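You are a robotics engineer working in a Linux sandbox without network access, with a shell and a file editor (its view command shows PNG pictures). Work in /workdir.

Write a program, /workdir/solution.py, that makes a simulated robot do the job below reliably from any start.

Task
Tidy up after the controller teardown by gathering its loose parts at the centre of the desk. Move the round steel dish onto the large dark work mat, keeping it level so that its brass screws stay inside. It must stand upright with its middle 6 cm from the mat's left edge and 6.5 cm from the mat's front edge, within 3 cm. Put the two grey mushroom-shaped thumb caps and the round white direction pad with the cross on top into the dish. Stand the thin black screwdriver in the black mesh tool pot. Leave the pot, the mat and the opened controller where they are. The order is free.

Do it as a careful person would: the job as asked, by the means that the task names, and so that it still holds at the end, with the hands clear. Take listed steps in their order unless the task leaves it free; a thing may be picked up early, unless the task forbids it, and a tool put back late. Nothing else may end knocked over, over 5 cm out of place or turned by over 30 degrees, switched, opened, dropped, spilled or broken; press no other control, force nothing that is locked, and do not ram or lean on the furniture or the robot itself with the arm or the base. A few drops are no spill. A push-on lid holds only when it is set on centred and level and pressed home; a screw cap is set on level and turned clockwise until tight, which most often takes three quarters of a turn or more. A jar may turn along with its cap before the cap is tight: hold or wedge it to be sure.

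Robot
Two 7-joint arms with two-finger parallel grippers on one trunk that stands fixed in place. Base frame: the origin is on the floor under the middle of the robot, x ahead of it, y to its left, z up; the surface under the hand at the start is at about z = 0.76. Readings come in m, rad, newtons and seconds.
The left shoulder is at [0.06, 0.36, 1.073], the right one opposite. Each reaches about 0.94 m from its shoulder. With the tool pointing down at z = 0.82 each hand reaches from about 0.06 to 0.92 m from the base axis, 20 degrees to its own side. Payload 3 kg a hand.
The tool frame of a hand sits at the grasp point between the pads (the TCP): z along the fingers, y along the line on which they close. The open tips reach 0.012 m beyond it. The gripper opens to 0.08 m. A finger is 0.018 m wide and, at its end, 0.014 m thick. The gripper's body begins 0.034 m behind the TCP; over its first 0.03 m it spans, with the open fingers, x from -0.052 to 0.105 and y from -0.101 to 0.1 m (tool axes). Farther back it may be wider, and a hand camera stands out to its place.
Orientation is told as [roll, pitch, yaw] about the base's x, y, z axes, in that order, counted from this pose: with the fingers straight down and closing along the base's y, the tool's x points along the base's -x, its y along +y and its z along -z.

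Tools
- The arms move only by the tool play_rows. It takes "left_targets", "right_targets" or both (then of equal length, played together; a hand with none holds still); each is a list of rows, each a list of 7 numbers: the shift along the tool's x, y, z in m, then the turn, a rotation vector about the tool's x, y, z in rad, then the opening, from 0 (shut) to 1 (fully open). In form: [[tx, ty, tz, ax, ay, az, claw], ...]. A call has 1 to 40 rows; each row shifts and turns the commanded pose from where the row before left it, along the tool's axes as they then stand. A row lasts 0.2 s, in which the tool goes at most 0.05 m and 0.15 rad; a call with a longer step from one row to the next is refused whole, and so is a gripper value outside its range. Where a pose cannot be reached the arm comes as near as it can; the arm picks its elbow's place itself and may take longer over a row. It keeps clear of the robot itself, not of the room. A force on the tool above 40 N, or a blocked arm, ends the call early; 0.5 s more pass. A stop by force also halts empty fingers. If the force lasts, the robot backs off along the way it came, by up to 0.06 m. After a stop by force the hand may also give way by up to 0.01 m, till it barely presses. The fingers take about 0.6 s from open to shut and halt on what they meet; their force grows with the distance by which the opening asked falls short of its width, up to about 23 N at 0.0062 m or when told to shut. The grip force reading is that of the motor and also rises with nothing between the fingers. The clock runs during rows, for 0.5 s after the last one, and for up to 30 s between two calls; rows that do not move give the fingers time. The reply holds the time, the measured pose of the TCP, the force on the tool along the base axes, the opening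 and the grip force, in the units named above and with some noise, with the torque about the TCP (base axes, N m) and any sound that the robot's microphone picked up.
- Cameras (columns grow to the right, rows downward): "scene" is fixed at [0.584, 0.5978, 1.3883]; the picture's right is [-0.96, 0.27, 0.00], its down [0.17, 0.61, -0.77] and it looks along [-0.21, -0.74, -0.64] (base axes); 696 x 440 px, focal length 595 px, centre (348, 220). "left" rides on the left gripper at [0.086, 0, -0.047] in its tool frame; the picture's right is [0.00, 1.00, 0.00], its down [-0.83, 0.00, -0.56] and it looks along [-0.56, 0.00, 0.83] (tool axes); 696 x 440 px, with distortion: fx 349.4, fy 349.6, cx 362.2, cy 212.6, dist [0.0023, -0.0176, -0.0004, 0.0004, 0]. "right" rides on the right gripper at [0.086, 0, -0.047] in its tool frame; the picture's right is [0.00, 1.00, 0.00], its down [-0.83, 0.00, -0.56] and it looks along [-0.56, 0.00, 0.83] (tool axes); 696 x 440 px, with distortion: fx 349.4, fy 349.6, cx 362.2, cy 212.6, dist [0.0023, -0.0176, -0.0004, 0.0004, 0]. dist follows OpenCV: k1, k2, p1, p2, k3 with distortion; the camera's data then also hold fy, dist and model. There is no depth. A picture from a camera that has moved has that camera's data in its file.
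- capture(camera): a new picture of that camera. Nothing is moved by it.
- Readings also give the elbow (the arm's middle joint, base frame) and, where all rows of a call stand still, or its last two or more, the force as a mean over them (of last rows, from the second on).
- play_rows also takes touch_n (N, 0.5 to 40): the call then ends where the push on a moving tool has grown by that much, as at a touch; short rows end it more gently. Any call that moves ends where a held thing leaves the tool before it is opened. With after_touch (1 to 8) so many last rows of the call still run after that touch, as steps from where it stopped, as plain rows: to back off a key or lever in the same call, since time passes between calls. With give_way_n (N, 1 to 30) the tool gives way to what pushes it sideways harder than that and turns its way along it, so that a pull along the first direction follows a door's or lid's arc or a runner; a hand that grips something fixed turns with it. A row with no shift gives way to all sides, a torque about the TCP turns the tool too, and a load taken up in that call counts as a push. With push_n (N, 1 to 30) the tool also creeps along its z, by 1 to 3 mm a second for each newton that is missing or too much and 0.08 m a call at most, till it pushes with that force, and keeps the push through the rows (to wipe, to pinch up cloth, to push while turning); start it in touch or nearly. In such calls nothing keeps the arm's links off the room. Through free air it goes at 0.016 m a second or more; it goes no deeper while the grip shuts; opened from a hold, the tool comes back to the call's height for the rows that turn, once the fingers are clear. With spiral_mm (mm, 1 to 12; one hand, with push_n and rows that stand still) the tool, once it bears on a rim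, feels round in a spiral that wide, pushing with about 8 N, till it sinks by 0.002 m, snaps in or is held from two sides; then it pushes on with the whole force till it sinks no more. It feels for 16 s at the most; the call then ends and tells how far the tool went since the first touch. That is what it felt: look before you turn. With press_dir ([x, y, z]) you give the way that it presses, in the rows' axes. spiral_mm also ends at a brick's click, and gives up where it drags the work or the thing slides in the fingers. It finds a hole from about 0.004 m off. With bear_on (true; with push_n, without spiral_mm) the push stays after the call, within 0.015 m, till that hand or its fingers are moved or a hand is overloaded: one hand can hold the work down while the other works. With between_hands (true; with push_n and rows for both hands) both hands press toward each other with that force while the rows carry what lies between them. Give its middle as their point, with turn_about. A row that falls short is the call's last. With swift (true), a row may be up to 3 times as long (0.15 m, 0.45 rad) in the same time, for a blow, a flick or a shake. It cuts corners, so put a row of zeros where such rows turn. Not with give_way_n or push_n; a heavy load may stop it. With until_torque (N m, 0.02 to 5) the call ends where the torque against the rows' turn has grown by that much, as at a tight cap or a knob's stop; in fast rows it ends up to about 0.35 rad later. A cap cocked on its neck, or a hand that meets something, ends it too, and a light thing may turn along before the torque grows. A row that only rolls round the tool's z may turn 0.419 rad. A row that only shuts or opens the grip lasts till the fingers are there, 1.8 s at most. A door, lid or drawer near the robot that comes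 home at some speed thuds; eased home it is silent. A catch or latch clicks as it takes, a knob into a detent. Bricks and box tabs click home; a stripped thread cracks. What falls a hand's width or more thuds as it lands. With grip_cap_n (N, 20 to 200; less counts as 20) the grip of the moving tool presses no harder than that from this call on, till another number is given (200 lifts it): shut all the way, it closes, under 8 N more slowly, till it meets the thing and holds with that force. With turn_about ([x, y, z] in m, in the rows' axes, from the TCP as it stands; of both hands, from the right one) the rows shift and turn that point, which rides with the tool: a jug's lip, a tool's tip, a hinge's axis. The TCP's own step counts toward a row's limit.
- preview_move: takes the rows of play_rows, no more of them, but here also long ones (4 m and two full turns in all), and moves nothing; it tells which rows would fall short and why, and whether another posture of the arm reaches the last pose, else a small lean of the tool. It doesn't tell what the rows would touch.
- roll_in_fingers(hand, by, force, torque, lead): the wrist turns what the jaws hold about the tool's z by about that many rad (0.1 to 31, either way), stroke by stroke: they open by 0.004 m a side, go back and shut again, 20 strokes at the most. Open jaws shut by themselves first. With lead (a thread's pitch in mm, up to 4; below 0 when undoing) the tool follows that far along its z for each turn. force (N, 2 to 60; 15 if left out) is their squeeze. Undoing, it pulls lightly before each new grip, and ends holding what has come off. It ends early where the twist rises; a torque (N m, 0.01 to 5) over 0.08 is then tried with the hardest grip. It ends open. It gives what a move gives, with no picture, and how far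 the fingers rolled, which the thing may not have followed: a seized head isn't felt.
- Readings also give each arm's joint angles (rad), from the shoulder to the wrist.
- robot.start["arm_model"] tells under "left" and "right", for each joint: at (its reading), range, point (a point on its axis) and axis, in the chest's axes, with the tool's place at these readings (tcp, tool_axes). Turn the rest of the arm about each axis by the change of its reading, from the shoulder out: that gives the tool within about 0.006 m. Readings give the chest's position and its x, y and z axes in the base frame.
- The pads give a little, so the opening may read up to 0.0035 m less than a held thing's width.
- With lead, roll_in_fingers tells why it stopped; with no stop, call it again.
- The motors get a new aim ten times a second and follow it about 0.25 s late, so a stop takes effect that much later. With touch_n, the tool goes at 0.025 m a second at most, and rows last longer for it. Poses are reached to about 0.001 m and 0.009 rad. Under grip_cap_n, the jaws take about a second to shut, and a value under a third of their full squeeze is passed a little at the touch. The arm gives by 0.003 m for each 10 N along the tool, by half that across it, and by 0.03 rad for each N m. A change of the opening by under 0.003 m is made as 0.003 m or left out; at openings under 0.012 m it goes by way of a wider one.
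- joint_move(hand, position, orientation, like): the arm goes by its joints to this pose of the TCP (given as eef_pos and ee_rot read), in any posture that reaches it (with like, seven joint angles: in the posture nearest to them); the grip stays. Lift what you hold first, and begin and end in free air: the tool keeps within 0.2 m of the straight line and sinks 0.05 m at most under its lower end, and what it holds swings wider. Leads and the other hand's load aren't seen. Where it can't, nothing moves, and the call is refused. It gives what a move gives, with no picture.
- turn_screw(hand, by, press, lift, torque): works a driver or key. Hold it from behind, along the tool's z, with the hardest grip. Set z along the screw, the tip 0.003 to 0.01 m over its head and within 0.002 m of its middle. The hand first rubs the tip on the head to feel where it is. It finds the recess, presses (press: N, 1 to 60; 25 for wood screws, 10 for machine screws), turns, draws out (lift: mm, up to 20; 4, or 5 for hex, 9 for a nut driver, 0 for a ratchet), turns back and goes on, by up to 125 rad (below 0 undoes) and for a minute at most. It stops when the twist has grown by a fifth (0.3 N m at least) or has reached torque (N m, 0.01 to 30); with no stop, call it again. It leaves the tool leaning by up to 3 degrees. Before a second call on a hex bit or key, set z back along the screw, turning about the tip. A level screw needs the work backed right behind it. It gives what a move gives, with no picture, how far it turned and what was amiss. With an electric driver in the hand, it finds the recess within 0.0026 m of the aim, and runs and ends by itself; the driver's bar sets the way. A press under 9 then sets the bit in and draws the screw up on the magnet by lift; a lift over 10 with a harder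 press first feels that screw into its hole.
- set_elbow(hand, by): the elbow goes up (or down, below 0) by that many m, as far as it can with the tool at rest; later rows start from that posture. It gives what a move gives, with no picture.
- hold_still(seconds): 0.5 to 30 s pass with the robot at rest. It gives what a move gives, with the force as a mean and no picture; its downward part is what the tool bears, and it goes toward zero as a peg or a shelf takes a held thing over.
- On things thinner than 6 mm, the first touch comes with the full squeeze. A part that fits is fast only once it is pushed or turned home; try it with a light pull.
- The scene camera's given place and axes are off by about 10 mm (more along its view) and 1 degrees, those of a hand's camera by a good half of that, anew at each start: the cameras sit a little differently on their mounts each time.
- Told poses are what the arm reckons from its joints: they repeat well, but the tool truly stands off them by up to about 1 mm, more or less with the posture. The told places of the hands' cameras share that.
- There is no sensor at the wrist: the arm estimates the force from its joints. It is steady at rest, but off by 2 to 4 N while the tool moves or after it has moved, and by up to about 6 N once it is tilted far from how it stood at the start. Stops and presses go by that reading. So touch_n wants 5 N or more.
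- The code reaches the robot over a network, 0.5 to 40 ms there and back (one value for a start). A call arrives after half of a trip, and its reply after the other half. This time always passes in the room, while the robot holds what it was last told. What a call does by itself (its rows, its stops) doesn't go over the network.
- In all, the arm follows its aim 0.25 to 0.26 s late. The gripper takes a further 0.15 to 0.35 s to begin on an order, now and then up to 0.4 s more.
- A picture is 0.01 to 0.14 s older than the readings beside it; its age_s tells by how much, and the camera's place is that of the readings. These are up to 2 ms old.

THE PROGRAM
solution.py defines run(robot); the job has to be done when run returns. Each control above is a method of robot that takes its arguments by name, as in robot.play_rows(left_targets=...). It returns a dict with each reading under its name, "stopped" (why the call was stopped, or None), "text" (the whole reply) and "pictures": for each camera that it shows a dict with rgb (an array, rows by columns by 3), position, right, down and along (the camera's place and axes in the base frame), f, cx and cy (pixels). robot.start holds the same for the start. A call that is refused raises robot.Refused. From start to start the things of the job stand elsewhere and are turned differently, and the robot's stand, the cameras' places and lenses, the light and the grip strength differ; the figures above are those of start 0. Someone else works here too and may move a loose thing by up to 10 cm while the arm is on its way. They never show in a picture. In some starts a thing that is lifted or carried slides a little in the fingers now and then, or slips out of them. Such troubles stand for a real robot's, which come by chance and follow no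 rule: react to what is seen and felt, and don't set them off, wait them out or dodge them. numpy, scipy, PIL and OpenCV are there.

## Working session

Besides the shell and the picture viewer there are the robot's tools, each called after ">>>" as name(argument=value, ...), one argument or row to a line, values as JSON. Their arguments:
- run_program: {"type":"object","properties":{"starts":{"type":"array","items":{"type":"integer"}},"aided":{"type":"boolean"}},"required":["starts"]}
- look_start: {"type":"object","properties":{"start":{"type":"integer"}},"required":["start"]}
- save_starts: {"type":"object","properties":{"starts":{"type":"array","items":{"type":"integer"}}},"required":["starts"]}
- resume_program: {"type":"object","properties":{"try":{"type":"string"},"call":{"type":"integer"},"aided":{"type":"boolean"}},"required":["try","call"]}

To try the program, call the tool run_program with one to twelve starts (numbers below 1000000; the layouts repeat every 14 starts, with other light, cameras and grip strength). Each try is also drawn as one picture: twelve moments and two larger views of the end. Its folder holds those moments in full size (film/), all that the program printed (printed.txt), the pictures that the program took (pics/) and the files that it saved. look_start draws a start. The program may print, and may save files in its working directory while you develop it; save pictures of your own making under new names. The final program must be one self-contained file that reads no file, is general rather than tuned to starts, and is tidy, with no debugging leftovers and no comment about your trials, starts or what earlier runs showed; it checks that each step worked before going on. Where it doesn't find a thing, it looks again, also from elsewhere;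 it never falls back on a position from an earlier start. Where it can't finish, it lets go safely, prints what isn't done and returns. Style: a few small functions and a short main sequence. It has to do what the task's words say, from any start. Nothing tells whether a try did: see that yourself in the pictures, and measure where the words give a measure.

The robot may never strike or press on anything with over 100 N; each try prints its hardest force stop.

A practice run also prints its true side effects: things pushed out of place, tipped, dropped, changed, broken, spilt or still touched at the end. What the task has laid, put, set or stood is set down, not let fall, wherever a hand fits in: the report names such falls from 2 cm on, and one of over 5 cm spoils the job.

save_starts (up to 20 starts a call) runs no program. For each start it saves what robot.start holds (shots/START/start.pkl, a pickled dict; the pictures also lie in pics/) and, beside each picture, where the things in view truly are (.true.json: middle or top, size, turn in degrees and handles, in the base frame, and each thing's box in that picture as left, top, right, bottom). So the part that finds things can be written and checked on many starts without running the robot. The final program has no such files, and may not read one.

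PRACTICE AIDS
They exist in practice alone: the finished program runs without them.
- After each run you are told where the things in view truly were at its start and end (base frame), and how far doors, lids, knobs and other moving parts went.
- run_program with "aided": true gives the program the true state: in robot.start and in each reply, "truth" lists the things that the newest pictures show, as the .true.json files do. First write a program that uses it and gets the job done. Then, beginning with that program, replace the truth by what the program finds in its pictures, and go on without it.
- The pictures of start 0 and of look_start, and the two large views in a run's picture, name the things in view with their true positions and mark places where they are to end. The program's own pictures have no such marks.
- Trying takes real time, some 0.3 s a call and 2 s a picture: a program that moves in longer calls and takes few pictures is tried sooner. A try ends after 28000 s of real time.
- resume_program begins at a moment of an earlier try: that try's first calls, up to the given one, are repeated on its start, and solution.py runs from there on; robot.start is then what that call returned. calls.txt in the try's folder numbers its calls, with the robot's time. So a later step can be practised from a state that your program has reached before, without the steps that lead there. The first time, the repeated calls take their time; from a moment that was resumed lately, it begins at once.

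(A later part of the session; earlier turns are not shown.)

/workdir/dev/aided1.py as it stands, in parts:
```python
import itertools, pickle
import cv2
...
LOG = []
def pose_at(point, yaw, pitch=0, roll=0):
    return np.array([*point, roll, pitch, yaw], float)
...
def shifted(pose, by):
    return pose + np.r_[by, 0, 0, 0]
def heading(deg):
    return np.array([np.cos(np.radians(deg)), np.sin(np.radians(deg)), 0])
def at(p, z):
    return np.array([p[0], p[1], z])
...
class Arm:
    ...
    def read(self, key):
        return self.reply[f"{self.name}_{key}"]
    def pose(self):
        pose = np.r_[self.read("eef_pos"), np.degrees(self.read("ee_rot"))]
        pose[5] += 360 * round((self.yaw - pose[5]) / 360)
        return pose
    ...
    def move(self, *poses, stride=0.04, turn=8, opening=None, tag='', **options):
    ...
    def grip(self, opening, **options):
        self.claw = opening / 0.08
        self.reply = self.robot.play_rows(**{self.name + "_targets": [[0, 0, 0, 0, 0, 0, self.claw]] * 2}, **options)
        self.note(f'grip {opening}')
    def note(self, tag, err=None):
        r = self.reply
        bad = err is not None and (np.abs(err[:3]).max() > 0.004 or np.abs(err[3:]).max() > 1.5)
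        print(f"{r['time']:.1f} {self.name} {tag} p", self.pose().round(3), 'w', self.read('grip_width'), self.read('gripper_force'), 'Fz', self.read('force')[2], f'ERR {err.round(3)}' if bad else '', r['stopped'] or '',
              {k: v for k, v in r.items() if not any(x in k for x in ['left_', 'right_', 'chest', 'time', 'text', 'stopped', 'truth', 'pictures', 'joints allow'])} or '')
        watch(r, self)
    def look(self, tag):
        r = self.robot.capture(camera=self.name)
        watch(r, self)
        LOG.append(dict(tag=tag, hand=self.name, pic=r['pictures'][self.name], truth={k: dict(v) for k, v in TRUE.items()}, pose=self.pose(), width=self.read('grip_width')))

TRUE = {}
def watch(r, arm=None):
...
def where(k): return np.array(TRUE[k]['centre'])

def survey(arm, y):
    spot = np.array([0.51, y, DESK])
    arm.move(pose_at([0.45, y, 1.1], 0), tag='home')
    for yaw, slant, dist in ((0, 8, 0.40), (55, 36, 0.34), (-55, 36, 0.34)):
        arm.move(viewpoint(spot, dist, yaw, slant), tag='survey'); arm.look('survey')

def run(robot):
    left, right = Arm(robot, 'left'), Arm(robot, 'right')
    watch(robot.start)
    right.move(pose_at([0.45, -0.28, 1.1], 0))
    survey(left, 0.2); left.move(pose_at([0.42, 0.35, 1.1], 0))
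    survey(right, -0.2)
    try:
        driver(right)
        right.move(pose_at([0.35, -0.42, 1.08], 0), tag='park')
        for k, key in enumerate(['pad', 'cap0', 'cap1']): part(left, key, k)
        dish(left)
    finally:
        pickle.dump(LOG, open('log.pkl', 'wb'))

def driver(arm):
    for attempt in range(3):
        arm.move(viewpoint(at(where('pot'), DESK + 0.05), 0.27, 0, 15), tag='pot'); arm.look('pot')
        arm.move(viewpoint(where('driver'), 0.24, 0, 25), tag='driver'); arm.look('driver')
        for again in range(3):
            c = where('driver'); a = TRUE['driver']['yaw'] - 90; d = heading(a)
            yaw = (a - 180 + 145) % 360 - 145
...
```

>>> run_program(
  starts=[0,1,2,3],
  aided=true,
)

```text
start 0: the program ran to its end; ended at 135 s after 102 calls; force stops 0; side effects: none; picture: runs/006_start0/film.png
truly, at the start (base frame, m): screw dish middle [0.541, -0.027, 0.772], turned -68.0 degrees; black work mat top [0.693, -0.01, 0.763], turned -90.0 degrees; black precision screwdriver middle [0.697, -0.187, 0.769], turned 161.0 degrees; tool pot middle [0.552, -0.385, 0.809], turned 171.0 degrees; white direction pad middle [0.476, 0.188, 0.764], turned 113.0 degrees; used thumb cap middle [0.429, 0.116, 0.77], turned 39.0 degrees; used thumb cap middle [0.453, -0.134, 0.77], turned 62.0 degrees; red battery lead middle [0.764, -0.138, 0.794]; grey-faced rumble motor middle [0.739, -0.132, 0.772], turned -86.0 degrees; repair card middle [0.66, 0.33, 0.76], turned -86.0 degrees; foam swab middle [0.712, -0.325, 0.763], turned -8.0 degrees; pouch battery middle [0.747, -0.105, 0.773], turned -62.0 degrees; right trigger middle [0.813, -0.177, 0.8], turned to -0.0 degrees (shut 0.0, open 18.0); green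 thumbstick board middle [0.69, -0.445, 0.772], turned -85.0 degrees; opened game controller middle [0.791, -0.122, 0.792], turned -107.0 degrees; silicone heat mat middle [0.688, -0.438, 0.761], turned -88.0 degrees
truly, at the end (base frame, m): screw dish middle [0.689, -0.011, 0.775], turned -68.0 degrees; black work mat top [0.693, -0.01, 0.763], turned -90.0 degrees; black precision screwdriver middle [0.544, -0.41, 0.829], turned 96.0 degrees; tool pot middle [0.551, -0.387, 0.809], turned 171.0 degrees; white direction pad middle [0.703, -0.017, 0.782], turned 78.0 degrees; used thumb cap middle [0.429, 0.117, 0.77], turned 38.0 degrees; used thumb cap middle [0.447, -0.045, 0.77], turned 53.0 degrees; brass screw middle [0.676, -0.015, 0.779], turned -100.0 degrees; brass screw middle [0.678, 0.005, 0.779], turned -178.0 degrees; brass screw middle [0.684, -0.029, 0.779], turned -39.0 degrees; brass screw middle [0.698, -0.004, 0.778], turned 18.0 degrees; left motor plug middle [0.778, -0.085, 0.795], turned -107.0 degrees; left motor lead middle [0.771, -0.084, 0.789]; silver-faced rumble motor middle [0.761, -0.082, 0.772], turned -94.0 degrees; pouch battery middle [0.747, -0.105, 0.773], turned -62.0 degrees; blue pry tool middle [0.791, 0.02, 0.764], turned -83.0 degrees
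truly, parts that move: right trigger turns from 0 (shut) to 18 (open) degrees: -0 at the start, -0 to -0 on the way, -0 at the end; parts scale tare button slides from 0 (shut) to 2 (open) mm: -0 at the start, -0 to -0 on the way, -0 at the end; inner thumbstick turns from 0 (shut) to 22 (open) degrees: 0 at the start, 0 to 0 on the way, 0 at the end; outer thumbstick turns from 0 (shut) to 22 (open) degrees: 0 at the start, 0 to 0 on the way, 0 at the end; soldering station switch slides from 0 (shut) to 10 (open) mm: 0 at the start, 0 to 0 on the way, 0 at the end; soldering temperature dial turns from 0 (shut) to 250 (open) degrees: 130 at the start, 130 to 130 on the way, 130 at the end; right bumper button slides from 0 (shut) to 1 (open) mm: -0 at the start, -0 to -0 on the way, -0 at the end; right paddle microswitch button slides from 0 (shut) to 1 (open) mm: -0 at the start, -0 to -0 on the way, -0 at the end
86] w 0.0317 0.0 Fz -0.7   
95.9 left over cap1 p [ 0.442 -0.135  0.928  0.401 13.579  0.286] w 0.0495 0.0 Fz -0.5   
97.5 left hover p [ 0.452 -0.134  0.84  -0.286  0.401 -0.229] w 0.0495 0.1 Fz 0.3   
99.2 left down p [ 0.453 -0.135  0.778 -0.401 -0.115  0.286] w 0.0495 0.0 Fz 0.3   
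        T cap1 [0.447, -0.045, 0.77] yaw 53.0 tilt 0 in tool [0.0052 0.0898 0.0073]
101.5 left grip 0.016 p [ 0.453 -0.134  0.778  0.115 -0.172  0.229] w 0.015 0.1 Fz -0.2   
102.4 left lift p [ 0.453 -0.134  0.814 -0.286  0.     0.172] w 0.015 0.1 Fz -0.7   
105.2 left carry p [ 0.547 -0.008  0.826 -0.172 -0.057 74.599] w 0.015 0.0 Fz -0.6   
106.8 left place p [ 0.547 -0.008  0.792  0.286 -0.115 75.   ] w 0.015 0.0 Fz 0.1   
108.1 left grip 0.032 p [ 0.547 -0.008  0.792  0.286 -0.115 75.   ] w 0.0319 0.0 Fz 0.2   
109.2 left up p [ 0.546 -0.008  0.851  0.     0.115 75.   ] w 0.0319 0.1 Fz 0.6   
112.6 left  p [ 0.574 -0.027  0.888 -0.115 29.221  0.   ] w 0.0319 0.0 Fz -0.8   
114.0 left mat p [ 0.65  -0.013  0.956  0.057  9.11   0.115] w 0.0319 0.1 Fz 0.3   
117.5 left pre p [  0.477   0.01    0.829 -29.106   0.     59.817] w 0.0161 0.1 Fz -0.1   
120.0 left down p [  0.498  -0.002   0.785 -28.877   0.     60.161] w 0.0161 0.0 Fz -1.7   
121.3 left grip 0 p [  0.499  -0.002   0.786 -29.335   0.057  60.218] w 0.0024 22.7 Fz 1.6   
        T pad [0.555, -0.032, 0.779] yaw 78.0 tilt 5 in tool [-0.002  -0.0522  0.037 ]
123.0 left lift p [  0.496  -0.001   0.796 -32.2    -0.115  59.817] w 0.0022 22.8 Fz -3.0   
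        T dish [0.538, -0.026, 0.783] yaw -68.0 tilt 0 in tool [ 0.0005 -0.0342  0.0375]
        T pad [0.552, -0.031, 0.791] yaw 77.0 tilt 5 in tool [-0.0022 -0.0508  0.0385]
125.8 left carry p [  0.646   0.012   0.798 -33.002   0.     59.874] w 0.0022 22.8 Fz -1.9   
        T dish [0.688, -0.013, 0.785] yaw -68.0 tilt 1 in tool [ 0.0004 -0.0335  0.0378]
        T pad [0.702, -0.018, 0.793] yaw 77.0 tilt 5 in tool [-0.0023 -0.0502  0.039 ]
127.9 left set p [  0.647   0.012   0.789 -29.622  -0.115  60.39 ] w 0.0022 23.0 Fz 2.6   
        T dish [0.688, -0.012, 0.775] yaw -68.0 tilt 0 in tool [ 0.001  -0.0346  0.0361]
        T pad [0.703, -0.017, 0.782] yaw 78.0 tilt 6 in tool [-0.0021 -0.0515  0.0377]
129.6 left grip 0.016 p [  0.647   0.013   0.789 -29.679   0.     60.39 ] w 0.0163 0.2 Fz -0.4   
131.3 left away p [  0.626   0.025   0.831 -29.221   0.115  60.39 ] w 0.0163 0.0 Fz -1.3   
135.4 left  p [ 0.678 -0.01   0.933  0.057 13.98  -0.115] w 0.0163 0.1 Fz -0.4

start 1: the program ran to its end; ended at 147 s after 102 calls; force stops 0; side effects: thumb cap was dropped, not set down; picture: runs/006_start1/film.png
truly, at the start (base frame, m): screw dish middle [0.52, 0.295, 0.772], turned -172.0 degrees; black work mat top [0.643, 0.04, 0.763], turned -90.0 degrees; black precision screwdriver middle [0.647, -0.137, 0.769], turned 161.0 degrees; tool pot middle [0.368, -0.273, 0.809], turned -145.0 degrees; white direction pad middle [0.538, -0.073, 0.764], turned 144.0 degrees; used thumb cap middle [0.378, -0.042, 0.77], turned 178.0 degrees; used thumb cap middle [0.496, -0.149, 0.77], turned -18.0 degrees; foam swab middle [0.662, -0.275, 0.763], turned -8.0 degrees; green thumbstick board middle [0.64, -0.395, 0.772], turned -85.0 degrees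; silicone heat mat middle [0.638, -0.388, 0.761], turned -88.0 degrees; right motor lead middle [0.701, -0.096, 0.792]; red battery lead middle [0.714, -0.088, 0.794]; grey-faced rumble motor middle [0.689, -0.082, 0.772], turned -86.0 degrees; right trigger middle [0.763, -0.127, 0.8], turned to -0.0 degrees (shut 0.0, open 18.0); repair card middle [0.61, 0.38, 0.76], turned -86.0 degrees; pouch battery middle [0.697, -0.055, 0.773], turned -62.0 degrees
truly, at the end (base frame, m): screw dish middle [0.638, 0.039, 0.775], turned -171.0 degrees; black work mat top [0.643, 0.04, 0.763], turned -90.0 degrees; black precision screwdriver middle [0.359, -0.296, 0.829], turned 98.0 degrees; tool pot middle [0.368, -0.273, 0.809], turned -144.0 degrees; white direction pad middle [0.653, 0.032, 0.781], turned 117.0 degrees; used thumb cap middle [0.378, -0.041, 0.77], turned 176.0 degrees; used thumb cap middle [0.446, -0.132, 0.771], turned -137.0 degrees; brass screw middle [0.624, 0.051, 0.779], turned 46.0 degrees; brass screw middle [0.618, 0.031, 0.779], turned 18.0 degrees; brass screw middle [0.635, 0.067, 0.779], turned 39.0 degrees; left motor lead middle [0.721, -0.034, 0.789]; left motor plug middle [0.728, -0.035, 0.795], turned -107.0 degrees; silver-faced rumble motor middle [0.711, -0.032, 0.772], turned -94.0 degrees; blue pry tool middle [0.741, 0.07, 0.764], turned -83.0 degrees; pouch battery middle [0.697, -0.055, 0.773], turned -62.0 degrees; work mat middle [0.703, -0.053, 0.761], turned -90.0 degrees
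truly, parts that move: right trigger turns from 0 (shut) to 18 (open) degrees: -0 at the start, -0 to -0 on the way, -0 at the end; inner thumbstick turns from 0 (shut) to 22 (open) degrees: 0 at the start, 0 to 0 on the way, 0 at the end; parts scale tare button slides from 0 (shut) to 2 (open) mm: -0 at the start, -0 to -0 on the way, -0 at the end; outer thumbstick turns from 0 (shut) to 22 (open) degrees: 0 at the start, 0 to 0 on the way, 0 at the end; right paddle microswitch button slides from 0 (shut) to 1 (open) mm: -0 at the start, -0 to -0 on the way, -0 at the end; left trigger turns from 0 (shut) to 18 (open) degrees: -0 at the start, -0 to -0 on the way, -0 at the end; charge key slides from 0 (shut) to 2 (open) mm: -0 at the start, -0 to -0 on the way, -0 at the end; gold reset button slides from 0 (shut) to 1 (open) mm: -0 at the start, -0 to -0 on the way, -0 at the end
0.778    0.172    0.115 -136.192] w 0.0163 0.4 Fz -1.3   
110.4 left lift p [   0.497   -0.149    0.899    0.      -0.286 -135.619] w 0.0163 0.2 Fz -0.6   
        T cap1 [0.444, -0.116, 0.788] yaw 148.0 tilt 162 in tool [-0.0141 -0.0605  0.1114]
116.8 left carry p [ 0.526  0.315  0.828  0.    -0.286 74.828] w 0.0163 0.1 Fz -1.3   
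        T cap1 [0.446, -0.132, 0.771] yaw -137.0 tilt 99 in tool [ 0.4527 -0.0398  0.0542]
118.4 left place p [ 0.525  0.313  0.793 -0.172  0.    75.   ] w 0.0163 0.1 Fz -1.0   
119.5 left grip 0.032 p [ 0.525  0.314  0.793 -0.172  0.    75.   ] w 0.0321 0.0 Fz -0.9   
120.6 left up p [ 0.524  0.315  0.85   0.057  0.172 75.   ] w 0.0321 0.0 Fz -0.7   
124.0 left  p [ 0.555  0.294  0.887  0.229 29.507  0.229] w 0.0321 0.1 Fz 0.5   
126.0 left mat p [0.598 0.038 0.956 0.115 8.995 0.115] w 0.0321 0.1 Fz -1.0   
129.6 left pre p [  0.456   0.332   0.828 -29.335  -0.172  59.702] w 0.0172 0.1 Fz -1.2   
132.2 left down p [  0.477   0.32    0.785 -28.877   0.172  60.218] w 0.0172 0.1 Fz -0.7   
133.5 left grip 0 p [  0.478   0.319   0.786 -29.278   0.115  59.989] w 0.0022 40.4 Fz 1.5   
        T pad [0.534, 0.288, 0.778] yaw 117.0 tilt 0 in tool [-0.0012 -0.0525  0.0381]
135.2 left lift p [  0.475   0.321   0.797 -32.659   0.229  59.989] w 0.002 40.2 Fz -3.5   
        T dish [0.518, 0.297, 0.784] yaw -171.0 tilt 1 in tool [-0.0004 -0.0345  0.0372]
        T pad [0.533, 0.29, 0.791] yaw 117.0 tilt 1 in tool [-0.0018 -0.0522  0.0402]
139.8 left carry p [  0.596   0.062   0.798 -33.002  -0.172  60.103] w 0.002 39.9 Fz -3.7   
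        T dish [0.639, 0.038, 0.785] yaw -171.0 tilt 1 in tool [-0.0004 -0.0338  0.0375]
        T pad [0.654, 0.031, 0.792] yaw 117.0 tilt 1 in tool [-0.0019 -0.0515  0.0406]
142.0 left set p [  0.596   0.062   0.79  -29.507   0.115  60.103] w 0.0022 40.2 Fz 1.1   
        T dish [0.638, 0.039, 0.775] yaw -171.0 tilt 1 in tool [-0.0006 -0.0344  0.0361]
        T pad [0.653, 0.032, 0.781] yaw 117.0 tilt 1 in tool [-0.002  -0.0517  0.039 ]
143.3 left grip 0.016 p [  0.597   0.062   0.788 -29.106   0.115  59.989] w 0.0161 0.1 Fz -1.8   
145.1 left away p [  0.576   0.074   0.831 -28.992   0.     59.989] w 0.0161 0.0 Fz -2.1   
146.9 left  p [  0.585   0.068   0.916 -23.778   2.75   49.332] w 0.0161 0.0 Fz -0.3 ERR [ -0.042   0.029  -0.017 -23.778 -11.45   49.332]  {'left hand out of reach, approached as far as the arm can': 'row 6 (row 6: joint 5, 6 at its end (1 is at the shoulder); short by 0.004 m and 0.07 rad)'}

start 2: the program ran to its end; ended at 136 s after 102 calls; force stops 0; side effects: none; picture: runs/006_start2/film.png
truly, at the start (base frame, m): screw dish middle [0.566, 0.309, 0.772], turned -176.0 degrees; black work mat top [0.693, 0.09, 0.763], turned -90.0 degrees; black precision screwdriver middle [0.697, -0.087, 0.769], turned 161.0 degrees; tool pot middle [0.437, -0.239, 0.809], turned 33.0 degrees; white direction pad middle [0.498, 0.198, 0.764], turned -59.0 degrees; used thumb cap middle [0.552, -0.016, 0.77], turned -141.0 degrees; used thumb cap middle [0.609, -0.009, 0.77], turned 47.0 degrees; foam swab middle [0.712, -0.225, 0.763], turned -8.0 degrees; right motor lead middle [0.751, -0.046, 0.792]; red battery lead middle [0.764, -0.038, 0.794]; right trigger middle [0.813, -0.077, 0.8], turned to -0.0 degrees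 (shut 0.0, open 18.0); grey-faced rumble motor middle [0.739, -0.032, 0.772], turned -86.0 degrees; green thumbstick board middle [0.69, -0.345, 0.772], turned -85.0 degrees; silicone heat mat middle [0.688, -0.338, 0.761], turned -88.0 degrees; wire clip middle [0.814, -0.15, 0.764], turned -90.0 degrees; opened game controller middle [0.791, -0.021, 0.792], turned -107.0 degrees
truly, at the end (base frame, m): screw dish middle [0.689, 0.089, 0.775], turned -174.0 degrees; black work mat top [0.693, 0.09, 0.763], turned -90.0 degrees; black precision screwdriver middle [0.429, -0.263, 0.829], turned 99.0 degrees; tool pot middle [0.437, -0.239, 0.809], turned 34.0 degrees; white direction pad middle [0.702, 0.085, 0.781], turned -94.0 degrees; used thumb cap middle [0.552, -0.016, 0.77], turned -144.0 degrees; used thumb cap middle [0.6, -0.041, 0.77], turned -65.0 degrees; brass screw middle [0.688, 0.093, 0.778], turned 76.0 degrees; brass screw middle [0.697, 0.108, 0.779], turned 57.0 degrees; brass screw middle [0.685, 0.066, 0.779], turned -28.0 degrees; left motor lead middle [0.771, 0.016, 0.789]; left motor plug middle [0.778, 0.015, 0.795], turned -107.0 degrees; silver-faced rumble motor middle [0.761, 0.019, 0.772], turned -94.0 degrees; blue pry tool middle [0.791, 0.12, 0.764], turned -83.0 degrees; pouch battery middle [0.747, -0.005, 0.773], turned -62.0 degrees; work mat middle [0.753, -0.003, 0.761], turned -90.0 degrees
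truly, parts that move: right trigger turns from 0 (shut) to 18 (open) degrees: -0 at the start, -0 to -0 on the way, -0 at the end; outer thumbstick turns from 0 (shut) to 22 (open) degrees: 0 at the start, 0 to 0 on the way, 0 at the end; right bumper button slides from 0 (shut) to 1 (open) mm: -0 at the start, -0 to -0 on the way, -0 at the end; right paddle microswitch button slides from 0 (shut) to 1 (open) mm: -0 at the start, -0 to -0 on the way, -0 at the end; left trigger turns from 0 (shut) to 18 (open) degrees: -0 at the start, -0 to -0 on the way, -0 at the end; inner thumbstick turns from 0 (shut) to 22 (open) degrees: 0 at the start, 0 to 0 on the way, 0 at the end; left paddle microswitch button slides from 0 (shut) to 1 (open) mm: -0 at the start, -0 to -0 on the way, -0 at the end
      T cap1 [0.608, -0.007, 0.769] yaw 36.0 tilt 8 in tool [0.0012 0.0033 0.0099]
103.1 left lift p [ 0.609 -0.009  0.813 -0.172  0.115  0.115] w 0.0151 0.9 Fz 1.0   
        T cap1 [0.608, -0.007, 0.796] yaw 35.0 tilt 20 in tool [0.0011 0.0018 0.0174]
105.8 left carry p [ 0.571  0.33   0.826  0.     0.    74.828] w 0.0148 0.1 Fz 0.4   
        T cap1 [0.6, -0.041, 0.77] yaw -65.0 tilt 98 in tool [ 0.35   -0.1248  0.0564]
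107.3 left place p [ 0.571  0.327  0.793  0.229 -0.115 74.714] w 0.0148 0.1 Fz 1.1   
108.6 left grip 0.032 p [ 0.571  0.328  0.793  0.229 -0.115 74.771] w 0.0319 0.1 Fz 1.2   
109.7 left up p [ 0.571  0.328  0.85  -0.286  0.    75.287] w 0.0319 0.1 Fz -0.6   
113.1 left  p [ 0.601  0.309  0.888  0.229 29.278  0.172] w 0.0319 0.1 Fz 0.1   
114.8 left mat p [0.649 0.086 0.956 0.115 9.11  0.   ] w 0.0319 0.0 Fz -0.3   
118.3 left pre p [  0.502   0.346   0.828 -29.221   0.115  59.817] w 0.0157 0.1 Fz 2.6   
120.9 left down p [  0.522   0.335   0.785 -29.106   0.286  59.817] w 0.0157 0.0 Fz 1.3   
122.2 left grip 0 p [  0.524   0.334   0.786 -29.393  -0.115  59.874] w 0.0029 37.3 Fz 4.3   
        T pad [0.579, 0.307, 0.778] yaw -94.0 tilt 0 in tool [-0.0048 -0.0494  0.037 ]
123.9 left lift p [  0.521   0.335   0.796 -32.2     0.286  60.218] w 0.0026 36.6 Fz -0.5   
        T dish [0.563, 0.312, 0.782] yaw -173.0 tilt 1 in tool [-0.0011 -0.0331  0.037 ]
        T pad [0.577, 0.308, 0.788] yaw -94.0 tilt 1 in tool [-0.0046 -0.0483  0.0395]
128.0 left carry p [  0.646   0.113   0.799 -33.117  -0.172  60.275] w 0.0026 37.2 Fz -0.5   
        T dish [0.689, 0.09, 0.785] yaw -173.0 tilt 1 in tool [-0.001  -0.0335  0.0382]
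        T pad [0.702, 0.087, 0.792] yaw -94.0 tilt 1 in tool [-0.0049 -0.048   0.0393]
130.2 left set p [  0.647   0.112   0.79  -29.393  -0.286  59.702] w 0.0029 36.6 Fz 5.3   
        T dish [0.689, 0.089, 0.775] yaw -174.0 tilt 1 in tool [-0.0018 -0.0344  0.0363]
        T pad [0.702, 0.085, 0.781] yaw -94.0 tilt 1 in tool [-0.0049 -0.0489  0.0376]
132.3 left grip 0.016 p [  0.647   0.112   0.791 -29.794  -0.286  59.702] w 0.0157 0.0 Fz 0.7   
133.8 left away p [  0.625   0.124   0.831 -29.278  -0.286  59.702] w 0.0157 0.0 Fz -0.3   
135.7 left  p [  0.633   0.119   0.916 -26.07    1.833  52.311] w 0.0157 0.2 Fz -1.0 ERR [ -0.046   0.03   -0.017 -26.07  -12.367  52.311]  {'left hand out of reach, approached as far as the arm can': 'row 6 (row 6: joint 5, 6 at its end (1 is at the shoulder); short by 0.005 m and 0.087 rad)'}

start 3: the program ran to its end; ended at 146 s after 102 calls; force stops 1, the hardest at 40 N; side effects: none; picture: runs/006_start3/film.png
truly, at the start (base frame, m): screw dish middle [0.54, 0.426, 0.772], turned 101.0 degrees; black work mat top [0.693, 0.09, 0.763], turned -90.0 degrees; black precision screwdriver middle [0.697, -0.087, 0.769], turned 161.0 degrees; tool pot middle [0.516, -0.409, 0.809], turned -38.0 degrees; white direction pad middle [0.537, 0.283, 0.764], turned 149.0 degrees; used thumb cap middle [0.401, 0.181, 0.77], turned 106.0 degrees; used thumb cap middle [0.362, 0.036, 0.77], turned 149.0 degrees; right motor lead middle [0.751, -0.046, 0.792]; red battery lead middle [0.764, -0.038, 0.794]; left motor lead middle [0.771, 0.016, 0.789]; grey-faced rumble motor middle [0.739, -0.032, 0.772], turned -86.0 degrees; pouch battery middle [0.747, -0.005, 0.773], turned -62.0 degrees; opened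 game controller middle [0.791, -0.022, 0.792], turned -107.0 degrees; right trigger middle [0.813, -0.077, 0.8], turned to -0.0 degrees (shut 0.0, open 18.0); silver-faced rumble motor middle [0.761, 0.018, 0.772], turned -94.0 degrees; work mat middle [0.753, -0.003, 0.761], turned -90.0 degrees
truly, at the end (base frame, m): screw dish middle [0.689, 0.089, 0.775], turned 103.0 degrees; black work mat top [0.693, 0.09, 0.763], turned -90.0 degrees; black precision screwdriver middle [0.506, -0.437, 0.83], turned 99.0 degrees; tool pot middle [0.515, -0.412, 0.809], turned -39.0 degrees; white direction pad middle [0.703, 0.081, 0.782], turned 102.0 degrees; used thumb cap middle [0.441, 0.207, 0.77], turned 176.0 degrees; brass screw middle [0.683, 0.106, 0.779], turned -130.0 degrees; brass screw middle [0.673, 0.088, 0.778], turned -170.0 degrees; brass screw middle [0.674, 0.083, 0.778], turned -92.0 degrees; brass screw middle [0.694, 0.092, 0.778], turned 27.0 degrees; left motor lead middle [0.771, 0.016, 0.789]; silver-faced rumble motor middle [0.761, 0.018, 0.772], turned -94.0 degrees; blue pry tool middle [0.791, 0.12, 0.764], turned -83.0 degrees; pouch battery middle [0.747, -0.005, 0.773], turned -62.0 degrees; work mat middle [0.753, -0.003, 0.761], turned -90.0 degrees; grey-faced rumble motor middle [0.739, -0.032, 0.772], turned -86.0 degrees
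truly, parts that move: right trigger turns from 0 (shut) to 18 (open) degrees: -0 at the start, -0 to -0 on the way, -0 at the end; parts scale tare button slides from 0 (shut) to 2 (open) mm: -0 at the start, -0 to -0 on the way, -0 at the end; soldering station switch slides from 0 (shut) to 10 (open) mm: 0 at the start, 0 to 0 on the way, 0 at the end; soldering temperature dial turns from 0 (shut) to 250 (open) degrees: 130 at the start, 130 to 130 on the way, 130 at the end; outer thumbstick turns from 0 (shut) to 22 (open) degrees: 0 at the start, 0 to 0 on the way, 0 at the end; right paddle microswitch button slides from 0 (shut) to 1 (open) mm: -0 at the start, -0 to -0 on the way, -0 at the end; inner thumbstick turns from 0 (shut) to 22 (open) degrees: 0 at the start, 0 to 0 on the way, 0 at the end
 0.443  0.793  0.401  0.    74.714] w 0.0317 0.1 Fz 2.5   {'stops so far': '1, the hardest at 40 N'}
116.2 left up p [ 0.545  0.443  0.85  -0.401  0.    75.287] w 0.0317 0.0 Fz -1.5   {'stops so far': '1, the hardest at 40 N'}
119.7 left  p [ 0.575  0.423  0.887  0.    29.507 -0.229] w 0.0317 0.0 Fz -0.3   {'stops so far': '1, the hardest at 40 N'}
122.7 left mat p [0.65  0.088 0.955 0.115 9.167 0.401] w 0.0317 0.0 Fz -1.0   {'stops so far': '1, the hardest at 40 N'}
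127.0 left pre p [  0.477   0.461   0.828 -28.877   0.     59.588] w 0.0158 0.0 Fz -0.5   {'stops so far': '1, the hardest at 40 N'}
129.5 left down p [  0.496   0.449   0.786 -28.82   -0.115  60.103] w 0.0158 0.1 Fz 0.2   {'stops so far': '1, the hardest at 40 N'}
130.8 left grip 0 p [  0.496   0.449   0.786 -29.794   0.     60.218] w 0.0036 37.5 Fz 2.1   {'stops so far': '1, the hardest at 40 N'}
        T pad [0.553, 0.417, 0.779] yaw 103.0 tilt 5 in tool [-0.0009 -0.053   0.0388]
132.5 left lift p [  0.496   0.45    0.797 -32.2    -0.115  59.989] w 0.0036 37.4 Fz -3.5   {'stops so far': '1, the hardest at 40 N'}
        T dish [0.539, 0.426, 0.783] yaw 103.0 tilt 0 in tool [-0.001  -0.0341  0.0379]
        T pad [0.553, 0.418, 0.79] yaw 102.0 tilt 4 in tool [-0.001  -0.0515  0.0406]
138.0 left carry p [  0.646   0.112   0.798 -33.289  -0.172  60.103] w 0.0036 37.0 Fz -2.3   {'stops so far': '1, the hardest at 40 N'}
        T dish [0.689, 0.088, 0.785] yaw 104.0 tilt 1 in tool [-0.0009 -0.0338  0.0382]
        T pad [0.703, 0.08, 0.793] yaw 102.0 tilt 4 in tool [-0.001  -0.0517  0.0404]
140.2 left set p [  0.647   0.113   0.79  -29.507   0.115  59.817] w 0.0036 37.2 Fz 2.7   {'stops so far': '1, the hardest at 40 N'}
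        T dish [0.689, 0.089, 0.775] yaw 103.0 tilt 0 in tool [-0.0007 -0.0351  0.0368]
        T pad [0.703, 0.081, 0.782] yaw 102.0 tilt 5 in tool [-0.0008 -0.0525  0.0387]
142.3 left grip 0.016 p [  0.647   0.113   0.79  -29.908   0.057  59.702] w 0.0155 0.0 Fz -1.6   {'stops so far': '1, the hardest at 40 N'}
144.0 left away p [  0.626   0.125   0.831 -28.934   0.115  59.702] w 0.0155 0.1 Fz -2.6   {'stops so far': '1, the hardest at 40 N'}
145.9 left  p [  0.631   0.12    0.918 -26.184   1.833  51.795] w 0.0155 0.0 Fz -0.8 ERR [ -0.047   0.032  -0.015 -26.184 -12.367  51.795]  {'left hand out of reach, approached as far as the arm can': 'row 6 (row 6: joint 5, 6 at its end (1 is at the shoulder); short by 0.005 m and 0.087 rad)', 'stops so far': '1, the hardest at 40 N'}
```

```bash
cd /workdir; for s in 0 1 2 3; do echo "== $s"; grep -E "T |grip|stopped|ERR|EXTRA" runs/006_start$s/printed.txt | sed "s/{'stops so far.*//; s/; the commanded pose.*//; s/  */ /g" | grep -v "T pad\|T dish\|grip 0.032" | cut -c1-210 | head -24; done
```

```text
== 0
32.9 right grip 0 p [ 0.681 -0.234 0.779 0.115 29.794 -108.977] w 0.0114 23.0 Fz 0.4 
 T driver [0.697, -0.186, 0.799] yaw 160.0 tilt 90 in tool [0.038 0.0006 0.0326]
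 T driver [0.555, -0.378, 0.96] yaw 162.0 tilt 90 in tool [ 0.0374 -0.0004 0.0325]
 T driver [0.551, -0.387, 0.946] yaw 96.0 tilt 1 in tool [0.0378 0.0003 0.0344]
 T driver [0.544, -0.409, 0.843] yaw 96.0 tilt 11 in tool [ 0.0372 -0.0002 0.035 ]
45.5 right touch p [ 0.544 -0.408 0.88 0.115 -48.873 -109.091] w 0.0114 23.2 Fz -3.2 ERR [ 0.001 -0. 0.008 0.115 0.127 -0.091] stopped in row 7 (right hand): the force on the tool changed by as much as was aske
 T driver [0.544, -0.41, 0.829] yaw 96.0 tilt 11 in tool [ 0.0375 -0.0001 0.0348]
46.6 right grip 0.022 p [ 0.544 -0.408 0.88 0.172 -48.873 -109.091] w 0.0224 0.0 Fz -3.3 
65.4 left grip 0.0 p [ 0.476 0.188 0.774 0.229 -0.115 -0.229] w 0.0235 18.0 Fz 0.0 
83.2 left grip 0.019 p [ 0.429 0.116 0.773 0. -0.115 0.057] w 0.0187 0.1 Fz 0.8 
 T cap1 [0.447, -0.045, 0.77] yaw 53.0 tilt 0 in tool [0.0052 0.0898 0.0073]
101.5 left grip 0.016 p [ 0.453 -0.134 0.778 0.115 -0.172 0.229] w 0.015 0.1 Fz -0.2 
121.3 left grip 0 p [ 0.499 -0.002 0.786 -29.335 0.057 60.218] w 0.0024 22.7 Fz 1.6 
129.6 left grip 0.016 p [ 0.647 0.013 0.789 -29.679 0. 60.39 ] w 0.0163 0.2 Fz -0.4 
== 1
33.0 right grip 0 p [ 0.63 -0.183 0.779 0.172 30.08 -109.034] w 0.0112 40.4 Fz 2.6 
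 T driver [0.648, -0.137, 0.799] yaw 160.0 tilt 90 in tool [0.0375 0.0005 0.0329]
 T driver [0.371, -0.265, 0.96] yaw 161.0 tilt 90 in tool [0.0373 0.0002 0.0328]
 T driver [0.368, -0.274, 0.945] yaw 98.0 tilt 1 in tool [0.0371 0.0001 0.0339]
 T driver [0.36, -0.297, 0.845] yaw 98.0 tilt 11 in tool [0.0368 0.0004 0.0337]
44.3 right touch p [ 0.36 -0.296 0.878 -0.172 -48.988 -109.034] w 0.0112 40.1 Fz 2.3 ERR [-0. -0. 0.007 -0.172 0.012 -0.034] stopped in row 8 (right hand): the force on the tool changed by as much as was asked
 T driver [0.359, -0.296, 0.829] yaw 98.0 tilt 11 in tool [ 0.037 -0.0003 0.0327]
45.5 right grip 0.022 p [ 0.359 -0.296 0.878 -0.172 -48.988 -109.034] w 0.0222 0.0 Fz 2.6 
63.9 left grip 0.0 p [ 0.538 -0.074 0.774 -0.286 0.115 -0.401] w 0.0224 18.8 Fz -1.5 
84.5 left grip 0.019 p [ 0.378 -0.041 0.774 0.229 0.057 -0.229] w 0.0198 0.6 Fz -0.1 
108.4 left grip 0.016 p [ 0.496 -0.149 0.778 0.172 0.115 -136.192] w 0.0163 0.4 Fz -1.3 
 T cap1 [0.444, -0.116, 0.788] yaw 148.0 tilt 162 in tool [-0.0141 -0.0605 0.1114]
 T cap1 [0.446, -0.132, 0.771] yaw -137.0 tilt 99 in tool [ 0.4527 -0.0398 0.0542]
133.5 left grip 0 p [ 0.478 0.319 0.786 -29.278 0.115 59.989] w 0.0022 40.4 Fz 1.5 
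143.3 left grip 0.016 p [ 0.597 0.062 0.788 -29.106 0.115 59.989] w 0.0161 0.1 Fz -1.8 
146.9 left p [ 0.585 0.068 0.916 -23.778 2.75 49.332] w 0.0161 0.0 Fz -0.3 ERR [ -0.042 0.029 -0.017 -23.778 -11.45 49.332] {'left hand out of reach, approached as far as the arm can': 'row 6 (row 6: joint 5, 6
== 2
33.2 right grip 0 p [ 0.68 -0.134 0.778 -0.401 30.138 -109.206] w 0.0113 37.2 Fz 1.4 
 T driver [0.698, -0.087, 0.799] yaw 160.0 tilt 90 in tool [0.0379 0.0008 0.0331]
 T driver [0.44, -0.228, 0.96] yaw 160.0 tilt 90 in tool [0.0389 0. 0.0327]
 T driver [0.437, -0.24, 0.946] yaw 98.0 tilt 0 in tool [0.0388 0.0006 0.0336]
 T driver [0.429, -0.263, 0.843] yaw 99.0 tilt 10 in tool [0.0394 0.0006 0.0354]
43.6 right touch p [ 0.428 -0.262 0.882 0. -49.217 -108.919] w 0.0113 37.5 Fz -0.1 ERR [ 0. 0. 0.009 0. -0.217 0.081] stopped in row 7 (right hand): the force on the tool changed by as much as was asked
 T driver [0.429, -0.263, 0.829] yaw 99.0 tilt 10 in tool [0.0394 0.001 0.0353]
44.9 right grip 0.022 p [ 0.428 -0.262 0.882 0. -49.217 -108.919] w 0.0223 0.0 Fz -0.4 
63.1 left grip 0.0 p [0.498 0.198 0.774 0.115 0. 0.286] w 0.0241 17.5 Fz -0.3 
81.1 left grip 0.019 p [ 0.552 -0.016 0.773 -0.057 -0.286 0. ] w 0.0174 0.5 Fz 1.1 
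101.6 left grip 0.016 p [ 0.609 -0.01 0.779 -0.286 0. 0.172] w 0.0168 0.9 Fz 4.3 
 T cap1 [0.608, -0.007, 0.769] yaw 36.0 tilt 8 in tool [0.0012 0.0033 0.0099]
 T cap1 [0.608, -0.007, 0.796] yaw 35.0 tilt 20 in tool [0.0011 0.0018 0.0174]
 T cap1 [0.6, -0.041, 0.77] yaw -65.0 tilt 98 in tool [ 0.35 -0.1248 0.0564]
122.2 left grip 0 p [ 0.524 0.334 0.786 -29.393 -0.115 59.874] w 0.0029 37.3 Fz 4.3 
132.3 left grip 0.016 p [ 0.647 0.112 0.791 -29.794 -0.286 59.702] w 0.0157 0.0 Fz 0.7 
135.7 left p [ 0.633 0.119 0.916 -26.07 1.833 52.311] w 0.0157 0.2 Fz -1.0 ERR [ -0.046 0.03 -0.017 -26.07 -12.367 52.311] {'left hand out of reach, approached as far as the arm can': 'row 6 (row 6: joint 5, 6 
== 3
36.9 right grip 0 p [ 0.681 -0.134 0.779 0.229 29.908 -109.091] w 0.0112 37.4 Fz -1.1 
 T driver [0.697, -0.087, 0.799] yaw 162.0 tilt 90 in tool [0.0383 0.0003 0.033 ]
 T driver [0.521, -0.399, 0.957] yaw 153.0 tilt 86 in tool [0.0359 0.0007 0.0367]
 T driver [0.514, -0.415, 0.947] yaw 99.0 tilt 6 in tool [0.0354 0.0005 0.0376]
 T driver [0.506, -0.438, 0.844] yaw 99.0 tilt 5 in tool [ 0.0348 -0.0002 0.0379]
49.9 right touch p [ 0.508 -0.432 0.881 -0.115 -48.701 -109.091] w 0.0112 36.3 Fz 0.6 ERR [-0. 0. 0.008 -0.115 0.299 -0.091] stopped in row 7 (right hand): the force on the tool changed by as much as was asked
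 T driver [0.506, -0.437, 0.83] yaw 99.0 tilt 6 in tool [0.0346 0. 0.0375]
51.2 right grip 0.022 p [ 0.508 -0.432 0.881 -0.115 -48.701 -109.091] w 0.0223 0.1 Fz -0.1 
68.5 left grip 0.0 p [ 0.536 0.284 0.774 0. -0.115 -0.115] w 0.023 17.9 Fz 2.0 
86.8 left grip 0.019 p [ 0.402 0.182 0.773 0.115 0.172 -0.115] w 0.0173 0.1 Fz 0.9 
108.0 left grip 0.016 p [0.362 0.035 0.778 0. 0. 0.286] w 0.0158 0.1 Fz 0.1 stopped in row 2 (left hand): the force on the tool passed its limit at 40 N (the readings are from after the stop)
 T cap1 [0.362, 0.036, 0.801] yaw 144.0 tilt 1 in tool [-0.0002 -0.0006 0.0142]
 T cap1 [0.441, 0.207, 0.77] yaw 176.0 tilt 0 in tool [0.2553 0.0411 0.0558]
130.8 left grip 0 p [ 0.496 0.449 0.786 -29.794 0. 60.218] w 0.0036 37.5 Fz 2.1 
142.3 left grip 0.016 p [ 0.647 0.113 0.79 -29.908 0.057 59.702] w 0.0155 0.0 Fz -1.6 
145.9 left p [ 0.631 0.12 0.918 -26.184 1.833 51.795] w 0.0155 0.0 Fz -0.8 ERR [ -0.047 0.032 -0.015 -26.184 -12.367 51.795] {'left hand out of reach, approached as far as the arm can': 'row 6 (row 6: joint 5, 
```

```bash
cd /workdir; python3 - <<'E'
s=open('dev/aided1.py').read()
s=s[:s.index('def survey(arm')]
s=s.replace("import itertools, pickle","import itertools, pickle, builtins\nOUT=open('out.txt','w')\ndef print(*a): builtins.print(*a,file=OUT,flush=True)")
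s=s.replace("'Fz', self.read('force')[2],","'F', self.read('force'), 'q', np.round(self.read('joint angles'),1) if 'J' in tag or bad else '',")
open('dev/base2.py','w').write(s)
s+='''
def run(robot):
    left, right = Arm(robot, 'left'), Arm(robot, 'right')
    watch(robot.start)
    right.move(pose_at([0.4, -0.35, 1.1], 0))
    for z,op,cap in [(0.7735,0,20),(0.776,0,20),(0.779,0,20),(0.782,0,20),(0.7735,0.012,20),(0.7735,0.009,20),(0.777,0.012,20),(0.777,0.009,20),(0.7735,0,200)]:
        robot.capture(camera='scene')
        c=where('cap0'); print('====',z,op,cap,c,TRUE['cap0']['tilt'])
        g=pose_at(at(c,z),0)
        left.move(shifted(g,[0,0,0.04]),opening=0.045); left.move(g,stride=0.01)
        left.grip(op,grip_cap_n=cap); left.look('g')
        left.move(shifted(g,[0,0,0.012]),shifted(g,[0,0.1,0.012]),shifted(g,[0,0,0.012]),tag='carried'); print('     tilt',TRUE['cap0']['tilt'],where('cap0')-left.pose()[:3])
        left.move(shifted(g,[0,0,0.002]),stride=0.005); left.grip(0.034); left.move(shifted(g,[0,0,0.04]))
    for u in (180,150,120,90):
        left.move(pose_at([0.5,0.25,0.95],0),tag='J')
        for c in ([0.54,0.3,0],[0.64,0.04,0],[0.74,-0.01,0],[0.74,0.09,0]):
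            left.move(pose_at(at(c+0.05*heading(u),0.83),u-90,0,-33),tag=f'J {u}')
        left.move(pose_at([0.68,0.09,0.93],u-90,0,-33),pose_at([0.68,0.09,0.93],0,0,0),tag='J back')
    pickle.dump(LOG, open('log.pkl', 'wb'))
'''
open('solution.py','w').write(s)
E
```

```text
(no output)
```

>>> run_program(
  starts=[3],
  aided=true,
)

```text
start 3: the program ran to its end; ended at 134 s after 106 calls; force stops 2, the hardest at 44 N; side effects: none; picture: runs/007_start3/film.png
truly, at the start (base frame, m): screw dish middle [0.54, 0.426, 0.772], turned 101.0 degrees; black work mat top [0.693, 0.09, 0.763], turned -90.0 degrees; black precision screwdriver middle [0.697, -0.087, 0.769], turned 161.0 degrees; tool pot middle [0.516, -0.409, 0.809], turned -38.0 degrees; white direction pad middle [0.537, 0.283, 0.764], turned 149.0 degrees; used thumb cap middle [0.401, 0.181, 0.77], turned 106.0 degrees; used thumb cap middle [0.362, 0.036, 0.77], turned 149.0 degrees; right motor lead middle [0.751, -0.046, 0.792]; red battery lead middle [0.764, -0.038, 0.794]; left motor lead middle [0.771, 0.016, 0.789]; grey-faced rumble motor middle [0.739, -0.032, 0.772], turned -86.0 degrees; pouch battery middle [0.747, -0.005, 0.773], turned -62.0 degrees; opened game controller middle [0.791, -0.022, 0.792], turned -107.0 degrees; right trigger middle [0.813, -0.077, 0.8], turned to -0.0 degrees (shut 0.0, open 18.0); silver-faced rumble motor middle [0.761, 0.018, 0.772], turned -94.0 degrees; work mat middle [0.753, -0.003, 0.761], turned -90.0 degrees
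truly, at the end (base frame, m): screw dish middle [0.54, 0.426, 0.772], turned 101.0 degrees; black work mat top [0.693, 0.09, 0.763], turned -90.0 degrees; black precision screwdriver middle [0.697, -0.087, 0.769], turned 161.0 degrees; tool pot middle [0.516, -0.409, 0.809], turned -38.0 degrees; used thumb cap middle [0.402, 0.251, 0.77], turned -157.0 degrees; used thumb cap middle [0.362, 0.036, 0.77], turned 149.0 degrees; blue pry tool middle [0.791, 0.12, 0.764], turned -83.0 degrees; silver-faced rumble motor middle [0.761, 0.018, 0.772], turned -94.0 degrees; pouch battery middle [0.747, -0.005, 0.773], turned -62.0 degrees; work mat middle [0.753, -0.003, 0.761], turned -90.0 degrees; grey-faced rumble motor middle [0.739, -0.032, 0.772], turned -86.0 degrees; opened game controller middle [0.791, -0.022, 0.792], turned -107.0 degrees; repair card middle [0.66, 0.43, 0.76], turned -86.0 degrees; controller rear shell middle [0.884, 0.088, 0.772], turned -48.0 degrees; black cell pack middle [0.855, 0.36, 0.765], turned -84.0 degrees; right trigger middle [0.813, -0.077, 0.8], turned to -0.0 degrees (shut 0.0, open 18.0)
truly, parts that move: right trigger turns from 0 (shut) to 18 (open) degrees: -0 at the start, -0 to -0 on the way, -0 at the end; parts scale tare button slides from 0 (shut) to 2 (open) mm: -0 at the start, -0 to -0 on the way, -0 at the end; left trigger turns from 0 (shut) to 18 (open) degrees: -0 at the start, -0 to -0 on the way, -0 at the end
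```

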